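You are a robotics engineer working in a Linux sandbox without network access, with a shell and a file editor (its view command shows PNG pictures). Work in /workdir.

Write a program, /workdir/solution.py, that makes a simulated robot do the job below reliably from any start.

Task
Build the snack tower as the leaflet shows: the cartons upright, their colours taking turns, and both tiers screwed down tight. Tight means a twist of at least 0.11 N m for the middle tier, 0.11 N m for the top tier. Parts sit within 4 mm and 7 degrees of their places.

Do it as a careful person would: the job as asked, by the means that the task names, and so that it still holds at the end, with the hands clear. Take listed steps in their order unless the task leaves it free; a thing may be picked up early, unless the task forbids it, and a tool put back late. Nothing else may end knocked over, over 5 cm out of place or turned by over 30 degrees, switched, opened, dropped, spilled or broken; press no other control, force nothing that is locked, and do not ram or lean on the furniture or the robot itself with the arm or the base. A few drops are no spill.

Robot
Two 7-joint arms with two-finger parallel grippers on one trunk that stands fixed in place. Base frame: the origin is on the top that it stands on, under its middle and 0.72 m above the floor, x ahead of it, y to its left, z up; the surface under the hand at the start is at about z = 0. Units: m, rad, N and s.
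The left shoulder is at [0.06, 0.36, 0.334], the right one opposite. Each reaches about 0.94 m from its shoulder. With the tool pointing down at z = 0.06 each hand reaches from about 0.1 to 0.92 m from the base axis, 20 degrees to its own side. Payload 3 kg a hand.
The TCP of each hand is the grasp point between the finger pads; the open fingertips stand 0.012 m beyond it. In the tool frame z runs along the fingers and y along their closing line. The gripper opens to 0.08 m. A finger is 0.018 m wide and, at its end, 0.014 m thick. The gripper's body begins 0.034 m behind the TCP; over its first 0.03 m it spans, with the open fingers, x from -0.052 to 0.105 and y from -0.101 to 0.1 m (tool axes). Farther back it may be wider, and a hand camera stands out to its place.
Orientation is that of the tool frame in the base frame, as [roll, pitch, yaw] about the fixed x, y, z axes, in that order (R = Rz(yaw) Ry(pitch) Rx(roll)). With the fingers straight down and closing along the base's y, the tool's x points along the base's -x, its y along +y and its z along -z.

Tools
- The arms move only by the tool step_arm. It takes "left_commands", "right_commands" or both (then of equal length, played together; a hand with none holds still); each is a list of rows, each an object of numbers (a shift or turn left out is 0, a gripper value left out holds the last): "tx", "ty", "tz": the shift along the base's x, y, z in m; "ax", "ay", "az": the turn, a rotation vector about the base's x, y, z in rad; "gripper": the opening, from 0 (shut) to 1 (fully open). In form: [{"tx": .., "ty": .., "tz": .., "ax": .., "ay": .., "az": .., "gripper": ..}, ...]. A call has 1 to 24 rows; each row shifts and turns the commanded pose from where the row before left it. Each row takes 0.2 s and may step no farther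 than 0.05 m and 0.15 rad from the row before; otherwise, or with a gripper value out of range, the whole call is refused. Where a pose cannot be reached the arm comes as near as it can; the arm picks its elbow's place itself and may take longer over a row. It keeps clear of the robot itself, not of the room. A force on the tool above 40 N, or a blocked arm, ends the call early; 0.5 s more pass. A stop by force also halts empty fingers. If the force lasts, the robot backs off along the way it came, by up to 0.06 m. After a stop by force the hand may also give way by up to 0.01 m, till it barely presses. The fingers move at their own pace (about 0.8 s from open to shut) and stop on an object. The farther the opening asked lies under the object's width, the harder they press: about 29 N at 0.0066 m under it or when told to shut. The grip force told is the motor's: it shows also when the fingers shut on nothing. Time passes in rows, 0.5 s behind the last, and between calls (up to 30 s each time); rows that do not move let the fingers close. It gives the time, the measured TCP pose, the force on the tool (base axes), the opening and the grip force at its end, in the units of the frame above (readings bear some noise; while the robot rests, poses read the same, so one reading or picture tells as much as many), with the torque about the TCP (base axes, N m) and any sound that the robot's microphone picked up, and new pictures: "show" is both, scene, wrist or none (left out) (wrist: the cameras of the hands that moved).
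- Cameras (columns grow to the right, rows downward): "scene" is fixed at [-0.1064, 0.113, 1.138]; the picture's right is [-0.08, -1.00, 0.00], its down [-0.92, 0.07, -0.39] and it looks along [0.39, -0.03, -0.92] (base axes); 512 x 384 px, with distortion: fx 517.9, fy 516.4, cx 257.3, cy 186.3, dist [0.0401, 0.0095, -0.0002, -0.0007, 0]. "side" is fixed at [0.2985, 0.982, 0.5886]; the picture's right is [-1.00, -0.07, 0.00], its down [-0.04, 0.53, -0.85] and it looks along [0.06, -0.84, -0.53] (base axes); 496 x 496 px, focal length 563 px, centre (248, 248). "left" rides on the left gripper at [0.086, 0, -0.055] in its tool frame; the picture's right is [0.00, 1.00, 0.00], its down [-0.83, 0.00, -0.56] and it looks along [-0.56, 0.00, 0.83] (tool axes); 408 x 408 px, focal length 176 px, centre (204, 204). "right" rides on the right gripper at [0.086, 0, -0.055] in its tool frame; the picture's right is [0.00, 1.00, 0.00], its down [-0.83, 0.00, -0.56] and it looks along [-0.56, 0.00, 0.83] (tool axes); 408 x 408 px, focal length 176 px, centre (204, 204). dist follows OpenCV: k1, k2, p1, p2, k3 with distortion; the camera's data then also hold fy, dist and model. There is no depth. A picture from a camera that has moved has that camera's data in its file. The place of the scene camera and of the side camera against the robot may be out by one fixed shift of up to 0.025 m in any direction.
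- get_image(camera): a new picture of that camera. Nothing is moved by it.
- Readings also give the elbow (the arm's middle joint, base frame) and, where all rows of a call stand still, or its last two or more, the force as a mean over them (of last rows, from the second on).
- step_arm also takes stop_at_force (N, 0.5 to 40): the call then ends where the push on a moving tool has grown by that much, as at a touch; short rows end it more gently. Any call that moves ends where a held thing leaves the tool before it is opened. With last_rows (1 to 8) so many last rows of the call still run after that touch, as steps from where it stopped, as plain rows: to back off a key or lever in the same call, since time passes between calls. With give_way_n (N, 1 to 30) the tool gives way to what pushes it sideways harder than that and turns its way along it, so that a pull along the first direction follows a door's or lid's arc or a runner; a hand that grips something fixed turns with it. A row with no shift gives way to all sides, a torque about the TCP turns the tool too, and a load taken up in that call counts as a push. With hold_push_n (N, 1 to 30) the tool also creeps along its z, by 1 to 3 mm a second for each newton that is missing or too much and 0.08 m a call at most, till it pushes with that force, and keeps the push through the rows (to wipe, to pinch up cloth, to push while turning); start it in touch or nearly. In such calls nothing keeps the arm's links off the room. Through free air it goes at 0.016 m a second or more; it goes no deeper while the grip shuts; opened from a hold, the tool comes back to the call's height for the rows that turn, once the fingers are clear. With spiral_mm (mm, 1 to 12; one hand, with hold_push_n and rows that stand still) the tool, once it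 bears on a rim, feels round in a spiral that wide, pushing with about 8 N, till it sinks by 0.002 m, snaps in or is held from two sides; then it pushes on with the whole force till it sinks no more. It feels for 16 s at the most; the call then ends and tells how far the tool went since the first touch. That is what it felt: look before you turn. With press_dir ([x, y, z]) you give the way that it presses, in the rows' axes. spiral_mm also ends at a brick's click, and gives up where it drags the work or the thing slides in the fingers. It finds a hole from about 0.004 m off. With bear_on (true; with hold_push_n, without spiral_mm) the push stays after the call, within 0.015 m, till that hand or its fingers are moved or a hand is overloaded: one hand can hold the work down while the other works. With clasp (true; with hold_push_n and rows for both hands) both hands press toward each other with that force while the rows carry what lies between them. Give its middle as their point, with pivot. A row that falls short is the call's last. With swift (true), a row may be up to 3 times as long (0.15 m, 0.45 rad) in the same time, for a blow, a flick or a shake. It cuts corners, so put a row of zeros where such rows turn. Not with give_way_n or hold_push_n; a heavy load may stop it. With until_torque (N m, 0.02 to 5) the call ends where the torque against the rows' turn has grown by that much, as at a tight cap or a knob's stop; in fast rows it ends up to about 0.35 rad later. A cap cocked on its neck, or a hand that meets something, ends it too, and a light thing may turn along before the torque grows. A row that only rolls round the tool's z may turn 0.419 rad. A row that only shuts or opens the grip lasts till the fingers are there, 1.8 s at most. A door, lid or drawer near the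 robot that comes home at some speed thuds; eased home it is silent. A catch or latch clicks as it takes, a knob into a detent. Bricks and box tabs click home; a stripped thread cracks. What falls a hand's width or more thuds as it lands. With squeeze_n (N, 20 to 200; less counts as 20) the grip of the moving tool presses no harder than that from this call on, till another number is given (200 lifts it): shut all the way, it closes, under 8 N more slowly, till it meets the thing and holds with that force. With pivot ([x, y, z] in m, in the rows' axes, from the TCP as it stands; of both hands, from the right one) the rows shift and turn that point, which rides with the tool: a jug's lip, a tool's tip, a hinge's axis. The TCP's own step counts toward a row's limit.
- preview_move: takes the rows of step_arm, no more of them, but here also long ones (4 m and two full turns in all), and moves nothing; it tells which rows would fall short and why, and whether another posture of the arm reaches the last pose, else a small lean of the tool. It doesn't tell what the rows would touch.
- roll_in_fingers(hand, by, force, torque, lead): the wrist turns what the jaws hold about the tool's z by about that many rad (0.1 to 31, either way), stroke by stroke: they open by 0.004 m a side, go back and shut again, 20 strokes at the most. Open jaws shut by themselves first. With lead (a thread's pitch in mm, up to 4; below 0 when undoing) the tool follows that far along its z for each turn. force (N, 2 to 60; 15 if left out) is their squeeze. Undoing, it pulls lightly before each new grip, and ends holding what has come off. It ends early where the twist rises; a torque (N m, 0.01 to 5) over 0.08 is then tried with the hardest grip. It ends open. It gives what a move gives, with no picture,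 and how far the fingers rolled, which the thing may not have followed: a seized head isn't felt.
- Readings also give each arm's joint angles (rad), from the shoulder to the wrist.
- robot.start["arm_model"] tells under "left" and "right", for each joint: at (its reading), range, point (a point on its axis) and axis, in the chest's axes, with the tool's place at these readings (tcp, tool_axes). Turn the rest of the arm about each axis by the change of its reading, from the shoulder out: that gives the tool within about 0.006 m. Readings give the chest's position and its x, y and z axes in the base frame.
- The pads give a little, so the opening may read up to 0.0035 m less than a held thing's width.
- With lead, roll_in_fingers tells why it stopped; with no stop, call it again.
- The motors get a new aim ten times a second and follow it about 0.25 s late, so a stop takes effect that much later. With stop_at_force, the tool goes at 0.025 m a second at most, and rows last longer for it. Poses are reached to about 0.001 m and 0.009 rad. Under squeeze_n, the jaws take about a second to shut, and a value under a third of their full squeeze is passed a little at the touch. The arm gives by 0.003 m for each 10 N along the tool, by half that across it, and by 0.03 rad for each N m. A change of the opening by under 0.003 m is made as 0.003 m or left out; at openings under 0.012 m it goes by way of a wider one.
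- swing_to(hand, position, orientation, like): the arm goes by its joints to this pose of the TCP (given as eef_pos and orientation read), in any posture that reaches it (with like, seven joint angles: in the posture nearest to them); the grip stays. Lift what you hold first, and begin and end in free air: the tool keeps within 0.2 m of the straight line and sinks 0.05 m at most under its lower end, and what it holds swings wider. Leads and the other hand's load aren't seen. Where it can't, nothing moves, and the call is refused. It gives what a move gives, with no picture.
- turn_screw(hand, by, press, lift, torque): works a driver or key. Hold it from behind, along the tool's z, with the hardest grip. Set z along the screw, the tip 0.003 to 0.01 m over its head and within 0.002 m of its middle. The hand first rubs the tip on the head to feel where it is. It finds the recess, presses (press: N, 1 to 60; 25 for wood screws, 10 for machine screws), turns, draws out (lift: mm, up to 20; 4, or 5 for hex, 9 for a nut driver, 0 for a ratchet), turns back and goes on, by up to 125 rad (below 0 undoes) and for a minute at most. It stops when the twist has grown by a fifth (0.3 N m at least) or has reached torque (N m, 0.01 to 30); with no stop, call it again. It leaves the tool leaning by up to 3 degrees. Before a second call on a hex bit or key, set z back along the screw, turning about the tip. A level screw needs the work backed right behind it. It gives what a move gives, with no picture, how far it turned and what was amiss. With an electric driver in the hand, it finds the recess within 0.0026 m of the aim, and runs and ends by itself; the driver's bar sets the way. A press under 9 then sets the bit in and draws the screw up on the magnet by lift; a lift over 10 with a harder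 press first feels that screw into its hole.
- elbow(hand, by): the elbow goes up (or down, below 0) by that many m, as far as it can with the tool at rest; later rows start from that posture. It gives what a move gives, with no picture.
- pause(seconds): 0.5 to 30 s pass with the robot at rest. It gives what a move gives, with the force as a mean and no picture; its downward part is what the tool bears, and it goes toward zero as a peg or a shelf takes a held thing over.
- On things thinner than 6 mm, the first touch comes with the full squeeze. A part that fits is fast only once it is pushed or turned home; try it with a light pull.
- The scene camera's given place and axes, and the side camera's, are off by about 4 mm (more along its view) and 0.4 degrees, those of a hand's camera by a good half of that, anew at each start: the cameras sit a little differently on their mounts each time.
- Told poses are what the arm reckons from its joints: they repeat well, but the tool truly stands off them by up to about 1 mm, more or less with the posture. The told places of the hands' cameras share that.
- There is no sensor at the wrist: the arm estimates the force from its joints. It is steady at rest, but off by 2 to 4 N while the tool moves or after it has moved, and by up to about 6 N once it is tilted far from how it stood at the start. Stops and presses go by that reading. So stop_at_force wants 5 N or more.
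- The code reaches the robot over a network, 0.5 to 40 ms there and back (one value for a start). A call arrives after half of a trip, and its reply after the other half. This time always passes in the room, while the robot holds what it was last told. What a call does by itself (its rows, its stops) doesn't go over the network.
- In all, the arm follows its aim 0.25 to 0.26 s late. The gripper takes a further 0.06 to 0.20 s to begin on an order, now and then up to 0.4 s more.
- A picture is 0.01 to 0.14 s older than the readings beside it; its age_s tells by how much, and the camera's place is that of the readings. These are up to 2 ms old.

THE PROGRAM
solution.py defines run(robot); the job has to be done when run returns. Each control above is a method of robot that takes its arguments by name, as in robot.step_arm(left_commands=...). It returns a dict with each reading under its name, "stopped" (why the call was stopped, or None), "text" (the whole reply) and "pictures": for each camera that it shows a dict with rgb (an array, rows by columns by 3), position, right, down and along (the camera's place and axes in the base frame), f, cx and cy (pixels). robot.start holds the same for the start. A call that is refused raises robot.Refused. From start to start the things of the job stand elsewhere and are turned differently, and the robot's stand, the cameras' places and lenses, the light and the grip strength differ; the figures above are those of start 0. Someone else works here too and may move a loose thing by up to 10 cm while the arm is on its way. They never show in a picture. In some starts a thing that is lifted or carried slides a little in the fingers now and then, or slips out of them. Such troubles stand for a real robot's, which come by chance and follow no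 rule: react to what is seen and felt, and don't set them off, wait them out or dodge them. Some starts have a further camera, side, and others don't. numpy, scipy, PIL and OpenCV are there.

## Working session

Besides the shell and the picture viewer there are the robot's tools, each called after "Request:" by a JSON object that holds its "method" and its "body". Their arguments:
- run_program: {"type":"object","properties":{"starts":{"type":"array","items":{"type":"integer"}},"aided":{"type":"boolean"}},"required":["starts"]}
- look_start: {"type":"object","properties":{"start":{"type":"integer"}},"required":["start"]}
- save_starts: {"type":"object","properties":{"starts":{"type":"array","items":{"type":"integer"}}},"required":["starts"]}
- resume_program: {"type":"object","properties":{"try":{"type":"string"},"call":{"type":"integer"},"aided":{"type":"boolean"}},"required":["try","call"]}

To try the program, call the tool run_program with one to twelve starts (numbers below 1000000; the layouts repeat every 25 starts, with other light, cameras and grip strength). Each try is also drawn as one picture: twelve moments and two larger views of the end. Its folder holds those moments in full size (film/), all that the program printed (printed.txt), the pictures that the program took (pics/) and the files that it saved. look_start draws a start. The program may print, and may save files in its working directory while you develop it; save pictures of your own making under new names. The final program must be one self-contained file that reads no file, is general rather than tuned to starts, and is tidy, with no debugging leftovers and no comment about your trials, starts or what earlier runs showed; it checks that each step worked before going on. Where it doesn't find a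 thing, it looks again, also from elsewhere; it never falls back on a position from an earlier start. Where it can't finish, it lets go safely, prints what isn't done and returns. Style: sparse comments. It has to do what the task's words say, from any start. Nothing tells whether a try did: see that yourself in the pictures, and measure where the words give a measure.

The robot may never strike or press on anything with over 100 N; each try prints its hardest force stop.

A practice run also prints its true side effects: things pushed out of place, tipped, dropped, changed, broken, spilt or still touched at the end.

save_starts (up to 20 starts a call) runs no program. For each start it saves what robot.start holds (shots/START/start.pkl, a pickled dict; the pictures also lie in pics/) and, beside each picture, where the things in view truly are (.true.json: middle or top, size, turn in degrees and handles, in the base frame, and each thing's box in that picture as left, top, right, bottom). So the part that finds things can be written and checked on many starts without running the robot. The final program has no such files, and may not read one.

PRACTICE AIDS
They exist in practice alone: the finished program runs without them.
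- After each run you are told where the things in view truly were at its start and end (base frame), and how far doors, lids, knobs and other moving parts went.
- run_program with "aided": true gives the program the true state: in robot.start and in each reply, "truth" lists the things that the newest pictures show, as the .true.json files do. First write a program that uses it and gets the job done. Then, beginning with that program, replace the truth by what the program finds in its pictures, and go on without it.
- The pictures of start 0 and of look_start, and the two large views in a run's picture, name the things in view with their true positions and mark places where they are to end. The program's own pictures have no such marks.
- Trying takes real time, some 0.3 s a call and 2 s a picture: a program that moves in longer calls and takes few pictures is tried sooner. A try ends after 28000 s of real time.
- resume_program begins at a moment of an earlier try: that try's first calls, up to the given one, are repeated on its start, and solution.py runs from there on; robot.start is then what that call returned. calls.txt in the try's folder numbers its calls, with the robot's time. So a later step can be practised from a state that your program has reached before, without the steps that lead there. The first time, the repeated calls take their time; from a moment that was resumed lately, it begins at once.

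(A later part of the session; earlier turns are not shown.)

```bash
cd /workdir && cat src/s9_job.py
```

```text
# ---------------------------------------------------------------- the job

# Places over the table (x, y, z, yaw and tilt in degrees) from which both hands take their first look.
SURVEY = {'left': [(0.36, 0.52, 0.25, -25, 15), (0.48, 0.45, 0.27, -100, 15), (0.46, 0.27, 0.27, -170, 8),
                   (0.38, 0.33, 0.25, -85, 25), (0.32, 0.17, 0.25, 0, 17), (0.45, 0.10, 0.27, 70, 17)],
          'right': [(0.33, -0.02, 0.25, 20, 15), (0.46, -0.10, 0.27, 95, 15), (0.45, -0.22, 0.27, 165, 5),
                    (0.42, -0.28, 0.27, 90, 0), (0.39, -0.30, 0.25, 5, 17), (0.36, -0.31, 0.23, -60, 25)]}
# How freely things other than cartons turn about the tool's axes between the pads.
SWAY = {'hoop': (0.05, 0.08, 0.03), 'middle': (0.02, 0.1, 0.2), 'top': (0.02, 0.1, 0.2)}
# The hoop's way over the cartons, far side first: its middle's shift from the hand, its rise and its dip.
HOOKING = ((0.016, 0.03, 12), (0.016, 0, 12), (0.004, 0, 12), (0, 0, 5), (0, -0.006, 3))
THREAD_TURN, TWIST = 6 * np.pi, 0.3
SLIPPED = 'left the tool'
MOST_MOVES = 260
NAMES = {**{kind: f'{kind} carton' for kind in CARTONS}, **{kind: f'{kind} tier (screwed tight)' for kind in TIERS}}


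class Job:
    def __init__(self, robot):
        self.arms, self.scene = Arms(robot), Scene()
        self.hand, self.aim = 'left', None
        self.held = self.hold = self.settled_hold = self.grasp = None
        self.misses = 0

    # Moving

    def carried(self, hand):
        load = moved(self.held.shape.solids, self.hold) if self.held and hand == self.hand else join()
        return join(hand_at(np.eye(4), self.arms.width(hand)), load)

    def route(self, hand, q):
        space = Space(hand, self.scene.obstacles(self.held), self.arms.q(OTHER[hand]))
        if space.room(self.arms.q(hand)[None], self.carried(hand))[0] < 0.002:
            self.back_off(space)
        way = space.route(self.arms.q(hand), q, self.carried(hand))
        if way is None:
            raise Refusal('no free way')
        try:
            for via in way:
                self.arms.swing(hand, via)
        except Refusal:
            self.back_off(space)
            raise

    def back_off(self, space):
        """Moves a hand a little way up, to the side on which there is most room."""
        def room(T):
            return space.room(eased(hand, self.arms.q(hand), T)[None], self.carried(hand), 0.08)[0]

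        hand, shifts = space.hand, 0.04 * UP + 0.03 * np.vstack([0 * UP, around(6)[:, :3, 0]])
        self.arms.step({hand: max(at(*shifts.T) @ self.arms.tool(hand), key=room)}, 0.01)

    def park(self, hand):
        q = self.arms.q(hand)
        if np.abs(q - PARKED)[:6].max() > 0.15:
            self.route(hand, np.r_[PARKED[:6], np.clip(q[6], -1.8, 0.3)])

    def travel(self, hand, q):
        self.park(OTHER[hand])
        self.hand = hand
        self.route(hand, q)

    def travel_to_any(self, options):
        for hand, q in itertools.islice(options, 4):
            with contextlib.suppress(Refusal):
                self.travel(hand, q)
                break

    def swing_near(self, visit, T):
        path = follow(self.hand, visit.q, T)
        self.arms.swing(self.hand, eased(self.hand, visit.q, T) if path is None else path[-1])

    def let_go(self, visit):
        self.arms.grip(self.hand, visit.opening)
        self.held = None
        self.arms.step({self.hand: self.arms.tool(self.hand) @ visit.back}, 0.012)
        self.arms.swing(self.hand, np.r_[visit.empty_hover[:6], visit.empty_hover[6] + self.arms.q(self.hand)[6] - visit.q[6]]
                        if visit.kind in TIERS else visit.empty_hover)

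    # Looking

    def survey(self):
        shots = {hand: [] for hand in HANDS}
        for places in zip(*SURVEY.values()):
            goals = [at(x, y, z) @ rz(yaw * DEG) @ ry(tilt * DEG) @ DOWN for x, y, z, yaw, tilt in places]
            self.arms.step(dict(zip(SURVEY, goals)), 0.08, 0.25, swift=True)
            for hand in HANDS:
                shots[hand].append(self.arms.picture(hand))
        views = {hand: [view for _, view in shots[hand]] for hand in HANDS}
        every = views['left'] + views['right']
        for hand in HANDS:
            self.calibrate(hand, camera_skew([picture for picture, _ in shots[hand]], self.arms.width(hand)), views[hand])
        self.scene.find_missing(every)
        small = [thing for thing in self.scene.things if thing.shape.radius < 0.15]
        for hand in HANDS * 2:
            self.calibrate(hand, inv(MOUNT) @ camera_twist(small, views[hand]) @ MOUNT @ self.arms.skew[hand], views[hand])
        for thing in small:
            if not thing.seated:
                self.scene.refine(thing)
        self.scene.things = [thing for thing in self.scene.things if thing.quality > 0.55 or thing not in small]
        self.scene.find_missing(every)
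        with contextlib.suppress(Setback):
            self.park('right')
            self.search(every, 4)

    def calibrate(self, hand, skew, views):
        self.arms.skew[hand] = skew
        for view in views:
            view.T = view.tool @ MOUNT @ skew

    def look(self, target=None, hand=None):
        """Takes a picture, checks the scene against it and measures the held thing and a target."""
        view = self.arms.picture(hand or self.hand)[1]
        if self.held:
            self.held.T = self.arms.tool(self.hand) @ self.hold
            if self.held.kind != 'lollipop':
                self.measure_hold(view)
                view.blockers = join(view.blockers, grown(self.held.solids, 0.002))
        if target:
            self.scene.refine(target, view)
        self.scene.check(view, self.held, target)
        return view

    def look_at(self, points, weights, views):
        hands = [self.hand] if self.held else [self.hand, OTHER[self.hand]]
        carried = {hand: self.carried(hand) for hand in hands}
        self.travel_to_any(outlooks(self.scene.obstacles(self.held), carried, points, weights, views))
        return self.look()

    def search(self, views, most):
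        """Looks from ever other places, first where things were last, till none is missing."""
        scene = self.scene
        table = np.stack(mesh(np.arange(0.12, 0.66, 0.06), scene.left_edge() - np.arange(0.03, TABLE_WIDTH, 0.06), [0.02]), 1)
        for _ in range(most):
            if not scene.missing():
                break
            lost = np.array([pos(raised(thing.T, 0.01)) for thing in scene.things if thing.doubted]).reshape(-1, 3)
            near = np.exp(-0.5 * (norm((table[:, None] - lost)[..., :2]) / 0.08) ** 2).sum(1)
            views = views + [self.look_at(np.vstack([table, lost]), np.r_[near + 0.01, np.full(len(lost), 5)], views)]
            if len(views) >= 3:
                scene.find_missing(views, self.held)
            if len(lost) and not scene.in_doubt():
                break
        scene.things = [thing for thing in scene.things if not thing.doubted or thing.seated or thing.kind not in STEP_OF]
        for thing in scene.things:
            thing.doubted = False

    def measure_hold(self, view):
        """Finds how the thing sits in the fingers: as it did, unless the picture clearly shows it slid."""
        def fit(shape, T, shift, spin):
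            to_base = np.kron(np.eye(2), axes(view.tool))
            weight = to_base @ spread_of((shift, 0.0005, shift), np.minimum(spin, sway)) @ to_base.T
            return fit_pose(shape, T, [view], others, (6, 4, 2.5, 1.5)[2 * (shift < 0.001):], T, weight) + (shape,)

        def best(fits):
            return max(fits, key=lambda found: found[1])

        thing, others, before = self.held, self.scene.solids(self.held), view.tool @ self.settled_hold
        sway = SWAY.get(thing.kind, (0.01, 0.1, 0.015))
        shapes = [thing.shape]
        if thing.kind == 'hoop':
            shapes = [squashed(thing.shape, inv(self.settled_hold), share) for share in np.linspace(0.68, 1, 21)]
        T, quality, shape = best(fit(shape, before, 0.0007, 0.02) for shape in shapes)
        guesses = [T, view.tool @ self.hold]
        if quality < 0.55:
            x, z, pitch = mesh([-0.006, 0, 0.006], [-0.006, 0, 0.006, 0.012], np.arange(-36, 37, 9) * DEG)
            guesses += list(view.tool @ at(x, 0, z) @ ry(pitch) @ self.settled_hold)
        slid = best(fit(shape, guess, 0.003, 0.2) for guess in guesses)
        if slid[1] > max(quality + 0.1, 0.4):
            T, quality = slid[:2]
            self.settled_hold = inv(view.tool) @ T
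        thing.T, thing.quality = T if quality > 0.25 else before, quality
        self.hold = inv(view.tool) @ thing.T
        if thing.kind == 'hoop' and quality < 0.35:
            self.lose_held()
            raise Setback('the hoop is not in the hand')

    def lose_held(self):
        thing, self.held = self.held, None
        thing.T = placed(thing.T, pos(self.arms.tool(self.hand) @ self.hold) * (1, 1, 0) + 0.02 * UP)
        thing.doubted, thing.views, thing.right_way_up = True, [], 0.0

    # Handling

    def approach(self, thing, visit):
        """Brings the open fingers round a thing, looking twice on the way; gives the pose aimed at."""
        planned, self.aim = thing.T, (visit.hand, visit.tool)

        def aim():
            self.look(thing)
            if self.scene.in_doubt() or differ(thing.T, planned, 0.005, 0.12):
                raise Setback('things are not where they were')
            spin = rz(offset(thing.T, planned)[5] * (thing.kind in CARTONS or thing.kind == 'lollipop'))
            T = at(*pos(thing.T)) @ spin @ at(*-pos(planned)) @ visit.tool
            if clearance(hand_at(T[None], [visit.opening]), self.scene.obstacles(thing))[0] < 0:
                raise Setback('no room for the fingers')
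            return T

        self.travel(visit.hand, visit.empty_hover)
        self.arms.grip(self.hand, visit.opening)
        self.swing_near(visit, aim() @ visit.back)
        T = aim()
        for _ in range(2):
            if self.arms.feel(self.hand, T @ visit.back, T) < 0.003:
                return T
        self.let_go(visit)
        thing.doubted = True
        raise Setback('the fingers met something')

    def close_on(self, thing, visit):
        gap = HOOP_GAP * (thing.kind == 'hoop')
        self.arms.grip(self.hand, gap, squeeze=200 if gap else 20)
        width = max(visit.grasp['width'], gap)
        if not max(width - 0.005, 0.001) < self.arms.width(self.hand) < width + 0.003 + visit.grasp['spare']:
            thing.doubted, thing.seated = True, False
            self.let_go(visit)
            raise Setback('the grasp missed')

    def pick(self, move):
        thing, visit = move.thing, move.start
        T = self.approach(thing, visit)
        self.close_on(thing, visit)
        tool = self.arms.tool(self.hand)
        self.held, self.grasp, self.misses = thing, visit.grasp, 0
        self.hold = self.settled_hold = at(*pos(inv(tool) @ T) * (1, 0, 1)) @ inv(visit.grasp['T'])
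        if thing.kind == 'hoop':
            tool = dipped(raised(tool, 0.001), tool, thing.T, -CANT)
            self.arms.step({self.hand: tool}, 0.01, 0.03)
        if stopped := self.arms.step({self.hand: raised(tool, visit.lift)}, 0.01):
            raise Setback(stopped)
        self.arms.swing(self.hand, visit.laden_hover)
        self.look()

    def plan_put(self, seat=True):
        grasps = np.array([self.grasp, self.grasp])
        grasps['T'][0], grasps['cost'] = inv(self.hold), (0, 1)
        source = InHand(self.hand, grasps[:2 - differ(self.hold @ self.grasp['T'], np.eye(4), 0.003, 0.1)])
        return seat and self.scene.to_seat(self.held, source, 7) or self.scene.aside(self.held, source)

    def put(self, move):
        thing, visit, step = move.thing, move.end, STEP_OF[move.thing.kind]
        carrier = self.scene.carrier(thing.kind) if move.purpose == 'seat' else None
        planned, self.aim = carrier and carrier.T, (visit.hand, visit.tool)
        trial = rz(2.4 * self.misses)[:3, 0] * 0.0005 * max(self.misses - 1, 0)

        def aim():
            self.look(carrier)
            goal = carrier.T @ inv(planned) @ visit.T if carrier else visit.T
            if thing.kind not in CARTONS:
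                goal = goal @ rz(heading(inv(goal) @ visit.tool @ self.hold))
            if self.scene.in_doubt() or differ(goal @ inv(self.hold), visit.tool, 0.007, 0.17):
                raise Setback('things are not where they were')
            return at(*trial) @ raised(goal, 0.0007) @ inv(self.hold)

        self.travel(self.hand, visit.laden_hover)
        self.swing_near(visit, raised(aim(), visit.lift))
        entry = (step.entry - step.release if carrier else 0) + 0.005
        T = aim()
        if carrier and thing.kind == 'hoop':
            self.hook(T @ self.hold)
        elif not self.arms.step({self.hand: raised(T, entry)}, 0.006):
            self.arms.feel(self.hand, raised(T, entry), T)
        self.look()
        if thing.T[2, 3] - visit.T[2, 3] > 0.0045 or lean(inv(visit.T) @ thing.T) > 0.17:
            self.misses += 1
            if carrier or self.misses < 10:
                self.arms.step({self.hand: raised(T, visit.lift)}, 0.01)
                raise Setback('it did not go in')
        if carrier and thing.kind in TIERS:
            self.held, thing.seated = None, True
            return self.screw(thing, visit)
        thing.T = raised(placed(thing.T, pos(T @ self.hold)), visit.T[2, 3] - (T @ self.hold)[2, 3] - (step.release if carrier else 0))
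        thing.views, thing.times_set_aside = [], thing.times_set_aside + (not carrier)
        thing.T = level(thing.T) if carrier else thing.T
        self.let_go(visit)
        return self.confirm_seat(thing, self.hand) if carrier else self.look(thing)

    def watch(self, visit, hole):
        """Holds a lollipop well above a hole and measures with the other hand's camera how it hangs there."""
        arms, hand, watcher = self.arms, self.hand, OTHER[self.hand]
        high = eased(hand, visit.q, raised(visit.tool, hole[2] + STICK + 0.074 - visit.T[2, 3]))
        shown = raised(tool_at(hand, high), -0.012)
        arm = arm_solids(hand, np.array([visit.q, high, visit.laden_hover]), hand_at(np.eye(4), visit.opening))
        marks = np.vstack([hole + 0.002 * UP, apply(shown @ self.hold, np.outer([-STICK, -0.035, -HEAD], UP))])
        posts = watch_postures(watcher, self.scene.obstacles(self.held), arm, marks)
        if not posts:
            raise Refusal('no place to watch from')
        self.travel(hand, visit.laden_hover)
        arms.grip(watcher, 0.08)
        views, backgrounds, lowered = [], [], False
        for post in posts:
            self.route(watcher, post)
            for first in (True, False):
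                arms.call('pause', seconds=0.5)
                (views if lowered else backgrounds).append(self.look(hand=watcher))
                if self.scene.in_doubt():
                    raise Setback('things are not where they were')
                if lowered:
                    if not centre_on_hole(views[-1], hole):
                        self.scene.carrier('lollipop').doubted = True
                        raise Setback('the hole is not to be seen')
                    views[-1].T = shown @ inv(arms.tool(hand)) @ views[-1].T
                if first:
                    arms.swing(hand, visit.laden_hover if lowered else high)
                    if lowered := not lowered:
                        arms.step({hand: shown}, 0.006)
        found = fit_held_lollipop(shown @ self.hold, views, backgrounds)
        if found.quality < 0.8:
            raise Setback('the stick is not to be seen')
        self.hold = inv(shown) @ found.T

    def plant(self, move):
        arms, hand = self.arms, self.hand
        lollipop, visit, depth = move.thing, move.end, HOLE_DEPTH - STEP_OF['lollipop'].release
        self.aim, self.misses = (hand, visit.tool), self.misses + 1
        self.watch(visit, pos(raised(visit.T, depth - STICK)))
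        T = visit.T @ rz(heading(inv(visit.T) @ visit.tool @ self.hold)) @ inv(self.hold)
        if differ(T, visit.tool, 0.007, 0.2):
            raise Setback('it hangs otherwise than thought')
        self.swing_near(visit, raised(T, visit.lift))
        for height in (0.008, 0.005, 0.003):
            arms.step({hand: raised(T, depth + height)}, 0.005, 0.05)
        if arms.feel(hand, raised(T, depth), T) > 0.005:
            arms.step({hand: raised(T, visit.lift)}, 0.008)
            raise Setback('the stick did not go in')
        lollipop.T, lollipop.views = raised(T @ self.hold, depth - HOLE_DEPTH), []
        self.let_go(visit)
        self.confirm_seat(lollipop, OTHER[hand])

    def confirm_seat(self, thing, hand):
        """Looks at a thing that was let go over its seat; the hoop, and what isn't seen there, is sought afresh."""
        if thing.kind != 'hoop':
            self.look(thing, hand)
            if not thing.doubted:
                self.scene.try_seat(thing)
        if not thing.seated:
            thing.doubted, thing.views = True, []

    def hook(self, goal):
        far = unit(pos(goal - goal @ inv(self.hold)) * (1, 1, 0))
        for shift, rise, dip in HOOKING:
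            T = at(*shift * far + rise * UP) @ dipped(goal, goal @ inv(self.hold), goal, dip * DEG) @ inv(self.hold)
            stopped = self.arms.step({self.hand: T}, 0.005, 0.05, stop_at_force=8)
            if stopped and SLIPPED not in stopped:
                break

    def screw(self, tier, visit):
        """Turns a gripped tier down in strokes till it resists with the full twist."""
        arms, hand, sense = self.arms, self.hand, SENSE[self.hand][6]
        first, last = np.sort(np.array([LOWEST[6], HIGHEST[6]]) * sense) + (0.3, -0.3)
        down, holds = pos(self.scene.carrier(tier.kind).T @ STEP_OF[tier.kind].seats[0] @ visit.grasp['T']), 0
        for _ in range(14):
            if last - arms.q(hand)[6] * sense < 0.5:
                tool, back = arms.tool(hand), (arms.q(hand)[6] * sense - first) // (np.pi / 6) * np.pi / 6
                arms.grip(hand, visit.grasp['width'] + 0.014)
                arms.play(hand, [{'az': back / 13}] * 13)
                arms.step({hand: at(*down[:2], tool[2, 3]) @ rz(heading(tool @ DOWN) + back) @ DOWN}, 0.01)
                self.close_on(tier, visit)
            before, brisk = arms.q(hand)[6] * sense, tier.turned < THREAD_TURN - 2.5
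            arc = min(last - before, THREAD_TURN - 2 - tier.turned if brisk else 2.4)
            count = int(arc / (0.4 if brisk else 0.11)) + 1
            stopped = arms.play(hand, [{'az': -arc / count}] * count, hold_push_n=4, until_torque=TWIST)
            tier.turned += arms.q(hand)[6] * sense - before
            holds = holds + 1 if 'torque' in str(stopped) else 0
            if holds == 2:
                tier.tight = tier.turned > THREAD_TURN - 4 or arms.tool(hand)[2, 3] < down[2] + 0.0015
                if tier.tight:
                    break
                # Resistance before the thread's end: ease the tier back so that it rights itself.
                arms.play(hand, [{'az': 0.1}] * 3)
                holds = 0
        self.let_go(visit)
        self.scene.settle_tier(tier, arms.picture(hand)[1])

    def tighten(self, move):
        self.approach(move.thing, move.start)
        self.close_on(move.thing, move.start)
        self.screw(move.thing, move.start)

    def push(self, move):
        T = self.approach(move.thing, move.start)
        way = pos(move.end.T - move.start.T)
        left = self.arms.feel(self.hand, T, at(*way + 0.004 * unit(way)) @ T, 10)
        move.thing.T, move.thing.doubted = at(*way - left * unit(way)) @ move.thing.T, True
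        self.arms.step({self.hand: at(*-0.004 * unit(way)) @ self.arms.tool(self.hand)}, 0.01)
        self.let_go(move.end if left < norm(way) / 2 else move.start)

    def roll(self, move):
        T, way = self.approach(move.thing, move.start), pos(move.end.T - move.start.T)
        self.arms.feel(self.hand, T, raised(T, -0.006))
        self.arms.play(self.hand, [{'tz': -0.0015}] + [row(way / 12)] * 12, stop_at_force=20)
        move.thing.T, move.thing.doubted = at(*way / 2) @ move.thing.T, True
        self.arms.step({self.hand: raised(self.arms.tool(self.hand), 0.006)}, 0.003)
        self.let_go(move.end)

    def set_down(self):
        """Lowers the held thing, however it hangs, till it touches, if possible at a free spot, and lets go."""
        arms, hand = self.arms, self.hand
        options = [(min(cost, 9) + awkwardness(q), q) for spot, cost in zip(*self.scene.free_spots(self.held))
                   for T in at(*spot + 0.2 * UP) @ around(8) @ DOWN @ at(*-pos(self.hold)[:2]) for q in postures(hand, T)[:1]]
        self.travel_to_any((hand, q) for _, q in sorted(options, key=lambda option: option[0]))
        tool = arms.tool(hand)
        arms.feel(hand, tool, raised(tool, 0.025 - tool[2, 3]))
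        arms.grip(hand, arms.width(hand) + 0.015)
        self.lose_held()
        arms.step({hand: tool}, 0.02)

    def advance(self):
        """Does the next piece of work; tells whether there was any that could be done."""
        scene = self.scene
        if scene.in_doubt():
            self.search([], 9)
            return True
        if self.held:
            move = self.plan_put(seat=self.misses < 7)
            if not move:
                self.set_down()
            elif (move.purpose, move.thing.kind) == ('seat', 'lollipop'):
                self.plant(move)
            else:
                self.put(move)
            return True
        if not (scene.due() and scene.of('base')):
            self.search([], 14)
        move = scene.due() and scene.of('base') and scene.next_move()
        if move:
            {'push': self.push, 'roll': self.roll, 'tighten': self.tighten}.get(move.purpose, self.pick)(move)
            # Should the same have to be done again, it is better done otherwise.
            scene.mishaps += [self.aim] * (move.purpose != 'seat')
        return bool(move)

    def build(self):
        scene, stalls = self.scene, 0
        self.survey()
        for _ in range(MOST_MOVES):
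            if stalls > 3 or not (scene.step() or scene.in_doubt()):
                break
            try:
                if not self.advance():
                    stalls += 1
                    scene.start_afresh()
            except Setback as setback:
                scene.mishaps += [self.aim] if self.aim else []
                if self.held and (SLIPPED in str(setback) or self.arms.width(self.hand) < 0.5 * self.grasp['width']):
                    self.lose_held()

    def finish(self):
        with contextlib.suppress(Setback):
            if self.held:
                self.set_down()
        for hand in (self.hand, OTHER[self.hand]):
            with contextlib.suppress(Setback):
                self.park(hand)
        left = [f'{self.scene.undone(kind)} x {NAMES.get(kind, kind)}' for kind in STEP_OF if self.scene.undone(kind)]
        print('Not done: ' + ', '.join(left) if left else 'The snack tower is built.')


def run(robot):
    job = Job(robot)
    try:
        job.build()
    except Exception as error:
        print(f'The work had to stop: {error!r}')
    job.finish()
```

```bash
cd /workdir && cat src/s7_scene.py
```

```text
# ---------------------------------------------------------------- the scene and what to do next

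COUNTS = {'base': 1, 'hoop': 1, 'middle': 1, 'top': 1, 'holder': 1, 'parts board': 1, 'carton board': 1,
          'side table': 1, 'leaflet': 1, 'teal': 3, 'red': 3, 'pink': 2, 'yellow': 2, 'lollipop': 3}
# The parts of a step, what carries them, their seats on it, and how far above a seat they enter and are let go.
Step = namedtuple('Step', 'kinds carrier seats entry release')
STEPS = (Step(('red', 'teal'), 'base', raised(BASE_POCKETS, BIG[2] / 2), POCKET_DEPTH, 0.0),
         Step(('hoop',), 'base', around(6) @ at(z=0.032) @ rz(np.pi), 0.076, 0.0745),
         Step(('middle',), 'base', at(z=[BASE_SEAT]), SCREW, 0.0045),
         Step(('pink', 'yellow'), 'middle', raised(MIDDLE_POCKETS, SMALL[2] / 2), POCKET_DEPTH, 0.0),
         Step(('top',), 'middle', at(z=[MIDDLE_SEAT]), SCREW, 0.0045),
         Step(('lollipop',), 'top', raised(HOLES, STICK - HOLE_DEPTH), HOLE_DEPTH, 0.007))
STEP_OF = {kind: step for step in STEPS for kind in step.kinds}
FLOORS = {'base': 0.0, 'middle': BASE_SEAT, 'top': BASE_SEAT + MIDDLE_SEAT}


def merged(things):
    """One shape of several things, in the frame of the first."""
    shape, edges, count = Shape(things[0].shape.solids), [], 0
    for thing in things:
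        T, e = inv(things[0].T) @ thing.T, thing.shape.edges.copy()
        e['p'], e['owner'] = apply(T, e['p']), e['owner'] + count
        for name in ('tangent', 'a', 'b'):
            e[name] = e[name] @ axes(T).T
        edges.append(e)
        count += len(thing.shape.solids)
    shape.solids, shape.edges = moved(solids_of(things), inv(things[0].T)), np.concatenate(edges)
    shape.radius = norm(shape.edges['p']).max() + HEAD
    return shape


class Scene:
    def __init__(self):
        self.things, self.mishaps = [], []

    def of(self, *kinds):
        return [thing for thing in self.things if thing.kind in kinds]

    def tower(self):
        return self.of('base') + [thing for thing in self.things if thing.seated]

    def loose(self, kinds=STEP_OF):
        return [thing for thing in self.of(*kinds) if not thing.seated and not thing.doubted]

    def in_doubt(self):
        return [thing for thing in self.things if thing.doubted]

    def missing(self):
        counts = {kind: count - sum(not thing.doubted for thing in self.of(kind)) for kind, count in COUNTS.items()}
        return {kind: count for kind, count in counts.items() if count}

    def undone(self, kind):
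        return COUNTS[kind] - sum(thing.seated and thing.tight for thing in self.of(kind))

    def step(self):
        return next((step for step in STEPS if any(map(self.undone, step.kinds))), None)

    def due(self):
        return [thing for thing in self.of(*self.step().kinds) if not (thing.seated and thing.tight)] if self.step() else []

    def start_afresh(self):
        self.mishaps = []
        for thing in self.things:
            thing.times_set_aside = 0
        for thing in self.due():
            thing.doubted, thing.views = True, []

    def solids(self, *without):
        return solids_of([thing for thing in self.things if thing not in without and not thing.doubted])

    def left_edge(self):
        if self.of('side table'):
            return self.of('side table')[0].T[1, 3]
        ys = [thing.T[1, 3] for thing in self.things]
        return (max(ys) + min(ys) + TABLE_WIDTH) / 2

    def obstacles(self, *without):
        """What a hand has to keep clear of; lollipops in their holes give way a little."""
        things = [grown(thing.solids, -0.003 * (thing.seated and thing.kind == 'lollipop'))
                  for thing in self.things if thing not in without]
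        return join(room_solids(self.left_edge()), *things)

    def ground(self, points):
        height = np.zeros(points.shape[:-1])
        for board in self.of('parts board', 'carton board'):
            local = np.abs((points - pos(board.T)) @ axes(board.T))
            height = np.maximum(height, BOARD * (local < board.shape.solids['half'][0])[..., :2].all(-1))
        return height

    # Keeping up with the pictures

    def candidates(self, kind, wanted, views):
        others, height = self.solids(), 0.07 * (1 + sum(thing.kind in FLOORS for thing in self.tower()))
        if kind in CARTONS or kind == 'lollipop':
            return find_painted(kind, wanted, views, others, max(height, 0.14), self.free_seats(kind))
        if kind == 'hoop':
            return [find_hoop(views, others, self.free_seats(kind))]
        return [(find_round if kind in FLOORS else find_straight)(kind, views, others)]

    def find_missing(self, views, held=None):
        if len(self.tower()) > 1 and any(thing.doubted and thing.kind in FLOORS for thing in self.tower()):
            self.find_tower(views, outline_matches('base', views, join(), 0, [0], count=1)[0] @ around(60))
        for kind, wanted in self.missing().items():
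            for thing in self.candidates(kind, wanted, views):
                if thing.quality > (0.45 if thing.shape.radius < 0.15 else 0.25):
                    stale = sorted((old for old in self.of(kind) if old.doubted), key=lambda old: norm(pos(old.T - thing.T)))
                    for old in stale[:1]:
                        thing.times_set_aside = old.times_set_aside
                        thing.false_alarms = (old.false_alarms + 1) * (norm(pos(old.T - thing.T)) < 0.005)
                    self.things = [old for old in self.things if old not in stale[:1]] + [thing]
        for thing in [thing for kind in STEP_OF for thing in self.loose([kind]) if thing is not held]:
            self.read_print(thing)
            self.try_seat(thing)

    def read_print(self, thing):
        if thing.kind in CARTONS:
            evidence = print_evidence(thing, thing.views, self.solids(thing)) + thing.right_way_up
            thing.T, thing.right_way_up = thing.T @ ry(np.pi * (evidence < 0)), min(abs(evidence), 0.15)

    def find_tower(self, views, guesses):
        tower = self.tower()
        shape, others = merged(tower), self.solids(*tower)
        views = best_views(views, pos(guesses[0]), 3)
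        T = max((fit_pose(shape, T, views, others, (4, 2), weight=LEVEL) for T in guesses), key=lambda fit: fit[1])[0]
        T, quality = fit_pose(shape, T, views, others, weight=LEVEL)
        if quality > 0.45:
            self.set_pose(tower[0], T)
            for thing in tower:
                thing.doubted, thing.views = False, list(views)

    def settle_tier(self, tier, view):
        """Finds how a tier and the tower under it are turned after the screwing."""
        seat = STEP_OF[tier.kind].seats[0]
        tier.seated, tier.views, tier.T = False, [view], self.carrier(tier.kind).T @ seat
        self.find_tower([view], self.of('base')[0].T @ rz(np.arange(-40, 11, 5) * DEG))
        for _ in range(2):
            tier.T = with_best_heading(tier)
            self.refine(tier, view)
        tier.seated, tier.T = True, placed(level(tier.T), pos(self.carrier(tier.kind).T @ seat))

    def check(self, view, *without):
        """Doubts the things that a new view should show but doesn't."""
        for thing in self.things:
            lost = thing.doubted and not thing.views
            if lost or thing in without or thing.shape.radius > 0.15 or norm(pos(thing.T - view.T)) > 0.38:
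                continue
            others = self.solids(thing)
            if len(open_edges(view, thing.shape, thing.T, others, 9999)['p']) > 0.2 * len(thing.shape.edges):
                quality = fit_pose(thing.shape, thing.T, [view], others, (4, 2), weight=spread_of(0.001, 0.03))[1]
                thing.false_alarms += thing.doubted and quality >= 0.55
                thing.doubted = quality < (0.55 if thing.doubted else 0.3 / 2 ** thing.false_alarms)
                thing.views = thing.views[-5:] + [view] * (quality > 0.45)

    def resting_poses(self, thing, views):
        """A thing's pose put down on what is close under it; at a board's edge that is either of two levels."""
        main, ray = thing.solids[:1 + (thing.kind in FLOORS)], unit(pos(thing.T - views[-1].T))
        floors = np.unique(self.ground(pos(thing.T) + 0.008 * around(4)[:, :3, 0]))
        gaps = (main['T'][:, 2, 3] - extent(main, UP[None, None])[:, 0]).min() - floors
        gap = min([*gaps] + [off[2] for off in pos(thing.T - self.free_seats(thing.kind)) if norm(off) < 0.008], key=abs)
        if len(gaps) > 1 and len(views) > 2 and abs(gap) < 0.005 and ray[2] < -0.5:
            return at(*np.outer(ray / ray[2], -gaps)) @ thing.T
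        return [raised(thing.T, -gap)] if abs(gap) < 0.0035 else []

    def refine(self, thing, view=None):
        """Fits a thing to its views, to the latest alone if it has shifted since the others."""
        def fit(views, windows):
            if thing in self.tower():
                prior = raised(thing.T, FLOORS[thing.kind] - thing.T[2, 3])
                return fit_pose(thing.shape, thing.T, views, others, windows, prior, LEVEL)
            fits = [fit_pose(thing.shape, T, views, others, windows, T, spread_of((0.02, 0.02, 0.0005), 0.05))
                    for T in self.resting_poses(thing, views)]
            fits = fits or [fit_pose(thing.shape, thing.T, views, others, windows, thing.T, spread_of(0.005, 0.1))]
            return max(fits, key=lambda found: found[1])

        others = self.solids(thing)
        if view:
            shown, facing = (len(open_edges(view, thing.shape, thing.T, solids, 9999)['p']) for solids in (others, join()))
            if shown < 20:
                return
            T, quality = fit([view], (7, 4, 2.5, 1.5))
            if shown < 0.7 * facing and 0.15 < quality < 0.55:
                return
            thing.doubted = quality < 0.4
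            if thing.doubted:
                return
            thing.views = [old for old in thing.views if old is not view][-3:] + [view]
            if differ(T, thing.T, 0.0025, 0.08):
                common = fit(thing.views, (4, 2.5, 1.5))[0]
                if fit_pose(thing.shape, common, [view], others, (1.5,), weight=spread_of(0.0003, 0.005))[1] > quality - 0.07:
                    T = common
                else:
                    thing.views = [view]
            self.set_pose(thing, T)
        T, thing.quality = fit(thing.views, (2.5, 1.5, 1.5))
        self.set_pose(thing, T)
        if thing.kind == 'hoop':
            thing.T = with_best_heading(thing)

    def set_pose(self, thing, T):
        if thing in self.tower():
            shift = raised(level(T), FLOORS[thing.kind] - T[2, 3]) @ inv(thing.T)
            for part in self.tower():
                part.T = shift @ part.T
        else:
            thing.T = level(T) if thing.kind not in CARTONS and lean(T) < 2 * DEG else T

    # Seats

    def carrier(self, kind):
        return self.of(STEP_OF[kind].carrier)[0]

    def free_seats(self, kind):
        """The seats that a kind of part may take next: colours take turns, and the bow goes before a red carton."""
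        step = STEP_OF.get(kind)
        if not step or not any(thing.kind == step.carrier for thing in self.tower()):
            return np.zeros((0, 4, 4))
        seats = self.carrier(kind).T @ step.seats
        free = np.ones(len(seats), bool)
        for thing in self.tower():
            apart = np.arange(len(seats)) - norm(pos(seats @ at(y=-0.06 * (kind == 'hoop')) - thing.T)).argmin()
            if thing.kind in step.kinds:
                free &= (apart != 0) & ((kind not in CARTONS) | (apart % 2 == (thing.kind != kind)))
            if (kind, thing.kind) == ('hoop', 'red'):
                free &= apart % 2 == 0
        return seats[free]

    def try_seat(self, thing):
        for seat in self.free_seats(thing.kind):
            error = inv(seat) @ thing.T
            turned = thing.kind in CARTONS and abs(error[1, 0]) > 0.11
            high = error[2, 3] - 0.005 * (thing.kind in TIERS)
            if norm(pos(error)[:2]) < (0.007 if thing.kind == 'lollipop' else 0.0045) and -0.008 < high < 0.004:
                if lean(error) < (10 if thing.kind == 'lollipop' else 6) * DEG and not turned:
                    thing.seated, thing.T = True, seat @ rz(heading(error) * (thing.kind not in CARTONS))

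    # Choosing a move

    def station(self, thing, grasps, poses, plays, costs=0.0, without=()):
        return Station(thing.kind, grasps, poses, self.obstacles(thing, *without), plays, costs, self.mishaps)

    def source(self, thing, T=None, without=()):
        T = thing.T if T is None else T
        if thing.kind == 'lollipop':
            return self.station(thing, lollipop_grasps(T, self.ground), T[None], PICK_PLAY, without=without)
        return self.station(thing, GRASPS[thing.kind], alike(thing.kind, T), PICK_PLAY, without=without)

    def grasp_cost(self, thing, T=None, without=(), most=7):
        source = self.source(thing, T, without)
        move = best_move(thing, source, source, most)
        return move.cost if move else np.inf

    def to_seat(self, thing, source, most=np.inf):
        seats = self.free_seats(thing.kind)
        seats = seats[clearance(moved(thing.shape.solids, seats), self.solids(thing, *self.tower())) > 0.001]
        if STEP_OF[thing.kind] is not self.step() or not len(seats):
            return None
        G, poses = source.grasps['T'], alike(thing.kind, raised(seats, STEP_OF[thing.kind].release))
        if thing.kind in TIERS:
            costs = np.where(G[:, 2, 2] < -0.997, 0, np.inf)
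        elif thing.kind == 'lollipop':
            # A hand keeps to its own side and begins with the far hole.
            leftward = poses[:, 1, :3] @ G[:, :3, 2].T + 100 * (poses[:, 1, 3:] - poses[:, 1, 3].mean())
            unsure = (source.grasps['spare'] > 0.001) | (source.grasps['width'] < HEAD)
            costs = np.where(unsure, np.inf, [leftward - leftward.min(), leftward.max() - leftward])
        else:
            # The foot has to show in the hand's camera.
            costs = 2 * np.maximum(G[:, 2, 0], 0) + np.where(G[:, 2, 0] > 0.6, np.inf, 0)
        move = best_move(thing, source, self.station(thing, source.grasps, poses, PUT_PLAY, costs), most)
        return move and move._replace(purpose='seat')

    def regrip(self, tier):
        grasps = GRASPS[tier.kind][GRASPS[tier.kind]['T'][:, 2, 2] < -0.997]
        station = self.station(tier, grasps, alike(tier.kind, tier.T), PICK_PLAY)
        move = best_move(tier, station, station)
        return move and move._replace(purpose='tighten')

    def free_spots(self, thing, count=7):
        span = 0.05 if thing.kind == 'lollipop' else thing.shape.radius
        spots = np.stack(mesh(np.arange(0.22, 0.6, 0.02), self.left_edge() - np.arange(0.12, TABLE_WIDTH - 0.15, 0.02), [0]), 1)
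        heights = self.ground(spots[:, None] + (span + 0.004) * around(12)[:, :3, 0])
        spots = (spots + heights[:, :1] * UP)[np.ptp(heights, axis=1) == 0]
        others = self.obstacles(thing, *self.of('parts board', 'carton board', 'side table'))[1:]
        room = clearance(moved(drum(span, 0, 0.12), at(*spots.T)), others, 0.09)
        radius = np.min([norm((spots - pos(T))[:, :2]) for T in SHOULDER.values()], 0)
        costs = 15 * (0.09 - room) + norm(spots - pos(thing.T)) + 10 * np.maximum(0.33 - radius, 0)
        costs, chosen = costs + 50 * (room < 0.005), []
        for k in np.argsort(costs):
            if len(chosen) < count and (norm(spots[chosen] - spots[k]) > 0.09).all():
                chosen.append(k)
        return spots[chosen], np.where(costs < 50, costs, np.inf)[chosen]

    def rests(self, thing, grasps, upright=False):
        """A station of poses at free spots; lying ones cost more where the hand can't lean over their top end."""
        stances = [np.eye(4)]
        if thing.kind in CARTONS:
            stances += [] if upright else list(rx(np.pi / 2) @ around(4))
            stances = [raised(T, np.abs(T[2, :3]) @ CARTONS[thing.kind] / 2) for T in stances]
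        if thing.kind == 'lollipop':
            rolls = rz(np.arctan2(thing.T[2, 1], -thing.T[2, 0])) @ around(36 if len(grasps) < 3 else 1)
            stances = [at(0.02, 0, HEAD + drop) @ ry(82.2 * DEG) @ roll for drop in (0, 0.003) for roll in rolls]
        spots, costs = self.free_spots(thing)
        poses = (at(*spots.T)[:, None, None] @ around(12)[:, None] @ np.array(stances)).reshape(-1, 4, 4)
        leaning = at(*pos(poses).T) @ rz(np.arctan2(poses[:, 1, 2], poses[:, 0, 2])) @ at(0.03, 0, 0.03) @ ry(0.8) @ DOWN
        hemmed_in = clearance(moved(join(SHUT_HAND[6:], ball((0, 0, -0.24), 0.1)), leaning), self.obstacles(thing)) < 0.003
        reach = np.min([np.abs(norm(pos(leaning @ inv(FLANGE) - T)) - 0.5) for T in SHOULDER.values()], 0)
        costs = np.repeat(costs, 12 * len(stances)) + (lean(poses) > 1) * (3 + 4 * hemmed_in + 15 * np.maximum(reach - 0.1, 0))
        return self.station(thing, grasps, poses, PUT_PLAY, costs[:, None])

    def aside(self, thing, source):
        """A move to a free spot, if possible to one from which the thing can go on toward its seat."""
        target, moves = self.rests(thing, source.grasps), []
        while len(moves) < 6 and (move := best_move(thing, source, target)):
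            onward = self.source(thing, move.end.T)
            if STEP_OF[thing.kind] is not self.step() or self.to_seat(thing, onward, 4.5):
                return move
            moves.append((move, onward))
            target.ban(move.end.T)
        for move, onward in moves:
            if best_move(thing, onward, self.rests(thing, onward.grasps, upright=True)):
                return move
        return moves[0][0] if moves else None

    def push(self, thing):
        """A straight push with shut fingers to where the thing is easier to grasp."""
        best, lengths = Move(thing, None, None, 20), np.arange(1, 21) * 0.01
        ways = rz(np.arctan2(thing.T[1, 2], thing.T[0, 2])) @ around(24)
        for way in ways[5:20] if thing.kind == 'lollipop' else ways:
            poses = at(*(lengths[:, None] * way[:3, 0]).T) @ thing.T
            room = clearance(moved(thing.shape.solids[:1], raised(poses, 0.002)), self.obstacles(thing))
            stops = [k for k in (2, 4, 7, 11, 15, 19) if (room > -np.minimum(0.05 * lengths, 0.003) - 0.001)[:k + 1].all()]
            pushers = pusher_poses(thing, way, self.ground(pos(thing.T))) if stops else []
            source = len(pushers) and self.station(thing, pushers, thing.T[None], PUSH_PLAY)
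            if not source or not best_move(thing, source, source):
                continue
            for k in stops:
                move = best_move(thing, source, self.station(thing, pushers, poses[k:k + 1], PUSH_PLAY), best.cost - 15 * lengths[k])
                if move and source.spaces[HANDS.index(move.end.hand)].line(move.start.q, move.end.tool, SHUT_HAND) is not None:
                    cost = move.cost + 15 * lengths[k]
                    open_air = clearance(ball(pos(raised(poses[k], 0.1)), 0)[None], source.solids, 0.1)[0]
                    cost += min(self.grasp_cost(thing, poses[k], most=min(7, best.cost - cost)), 13 - 60 * open_air)
                    best = min(best, move._replace(cost=cost, purpose='push'), key=lambda move: move.cost)
        return best if best.start else None

    def roll(self, lollipop):
        """A stroke over the head that rolls it round the stick's end, toward where it is easier to grasp."""
        T, best = lollipop.T, Move(lollipop, None, None, 30)
        end = at(*pos(T @ at(z=-STICK)))
        for sense in (1, -1):
            way = rz(np.arctan2(T[1, 2], T[0, 2]) + sense * 96 * DEG)
            poses, to_go = end @ rz(sense * 0.11 * np.arange(1, 15)) @ inv(end) @ T, np.inf
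            room = clearance(moved(lollipop.shape.solids[:1], raised(poses, 0.003)), self.obstacles(lollipop))
            for k, rolled in enumerate(poses[np.minimum.accumulate(room) > -0.001][1::2]):
                lying = raised(rolled, self.ground(pos(rolled)) + HEAD - rolled[2, 3])
                to_go = min(to_go, 1.5 * k + self.grasp_cost(lollipop, lying, most=min(7, to_go - 1.5 * k)))
            for slant in np.array([0, 15, -15, 30, -30, 40, 52]) * DEG:
                rollers, extra = roller_poses(T, way @ ry(slant)), to_go + 4 * abs(slant)
                strokes = at(*pos(way @ ry(slant / 2) @ at([0, 0.03])).T)
                ends = [self.station(lollipop, rollers, stroke @ T[None], PUSH_PLAY) for stroke in strokes]
                if move := best_move(lollipop, *ends, best.cost - extra):
                    best = move._replace(cost=move.cost + extra, purpose='roll')
        return best if best.start else None

    def burden(self, thing):
        """How much of the other loose things lies or leans on this one."""
        others = [other for other in self.loose() if other is not thing]
        covered = clearance(moved(thing.shape.solids, raised(thing.T, np.array([0.01, 0.03]))), solids_of(others)).min() < -0.003
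        slanted = [other for other in others if other.kind in CARTONS and np.abs(other.T[2, :3]).max() < 0.99]
        return 9 * covered + 2 * (clearance(thing.solids[None], solids_of(slanted))[0] < 0.003)

    def next_move(self):
        due = sorted(self.due(), key=self.burden)
        if due[0].seated:
            return self.regrip(due[0])
        sources = {thing: self.source(thing) for thing in due}
        moves = [self.to_seat(thing, sources[thing]) for thing in due]
        best = min(filter(None, moves), default=None,
                   key=lambda move: move.cost + self.burden(move.thing) - 1.5 * (lean(move.thing.T) > 0.5))
        if best and best.cost + self.burden(best.thing) < 6.5:
            return best
        for thing in due:
            if self.burden(thing) < 9 and np.isfinite(self.grasp_cost(thing)) and thing.times_set_aside < 2:
                if move := self.aside(thing, sources[thing]):
                    return move
        return best or next(filter(None, map(self.make_room, due)), None)

    def make_room(self, thing):
        """A move that frees a thing: of a neighbour if those are what is in the way, else a push."""
        hemmed_in = self.burden(thing) >= 9 or not np.isfinite(self.grasp_cost(thing))
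        around_it = thing.solids if hemmed_in else solids_of(self.tower())
        near = {other: clearance(around_it[None], other.solids, 0.1)[0] for other in self.loose() if other is not thing}
        near = [other for other in sorted(near, key=near.get) if near[other] < 0.1 and other.times_set_aside < 3]
        if np.isfinite(self.grasp_cost(thing, without=near)):
            for other in sorted(near, key=lambda other: np.isinf(self.grasp_cost(thing, without=[other]))):
                if move := self.aside(other, self.source(other)):
                    return move
        move = hemmed_in and (thing.kind == 'lollipop' and self.roll(thing) or self.push(thing))
        return move or self.aside(thing, self.source(thing))
```

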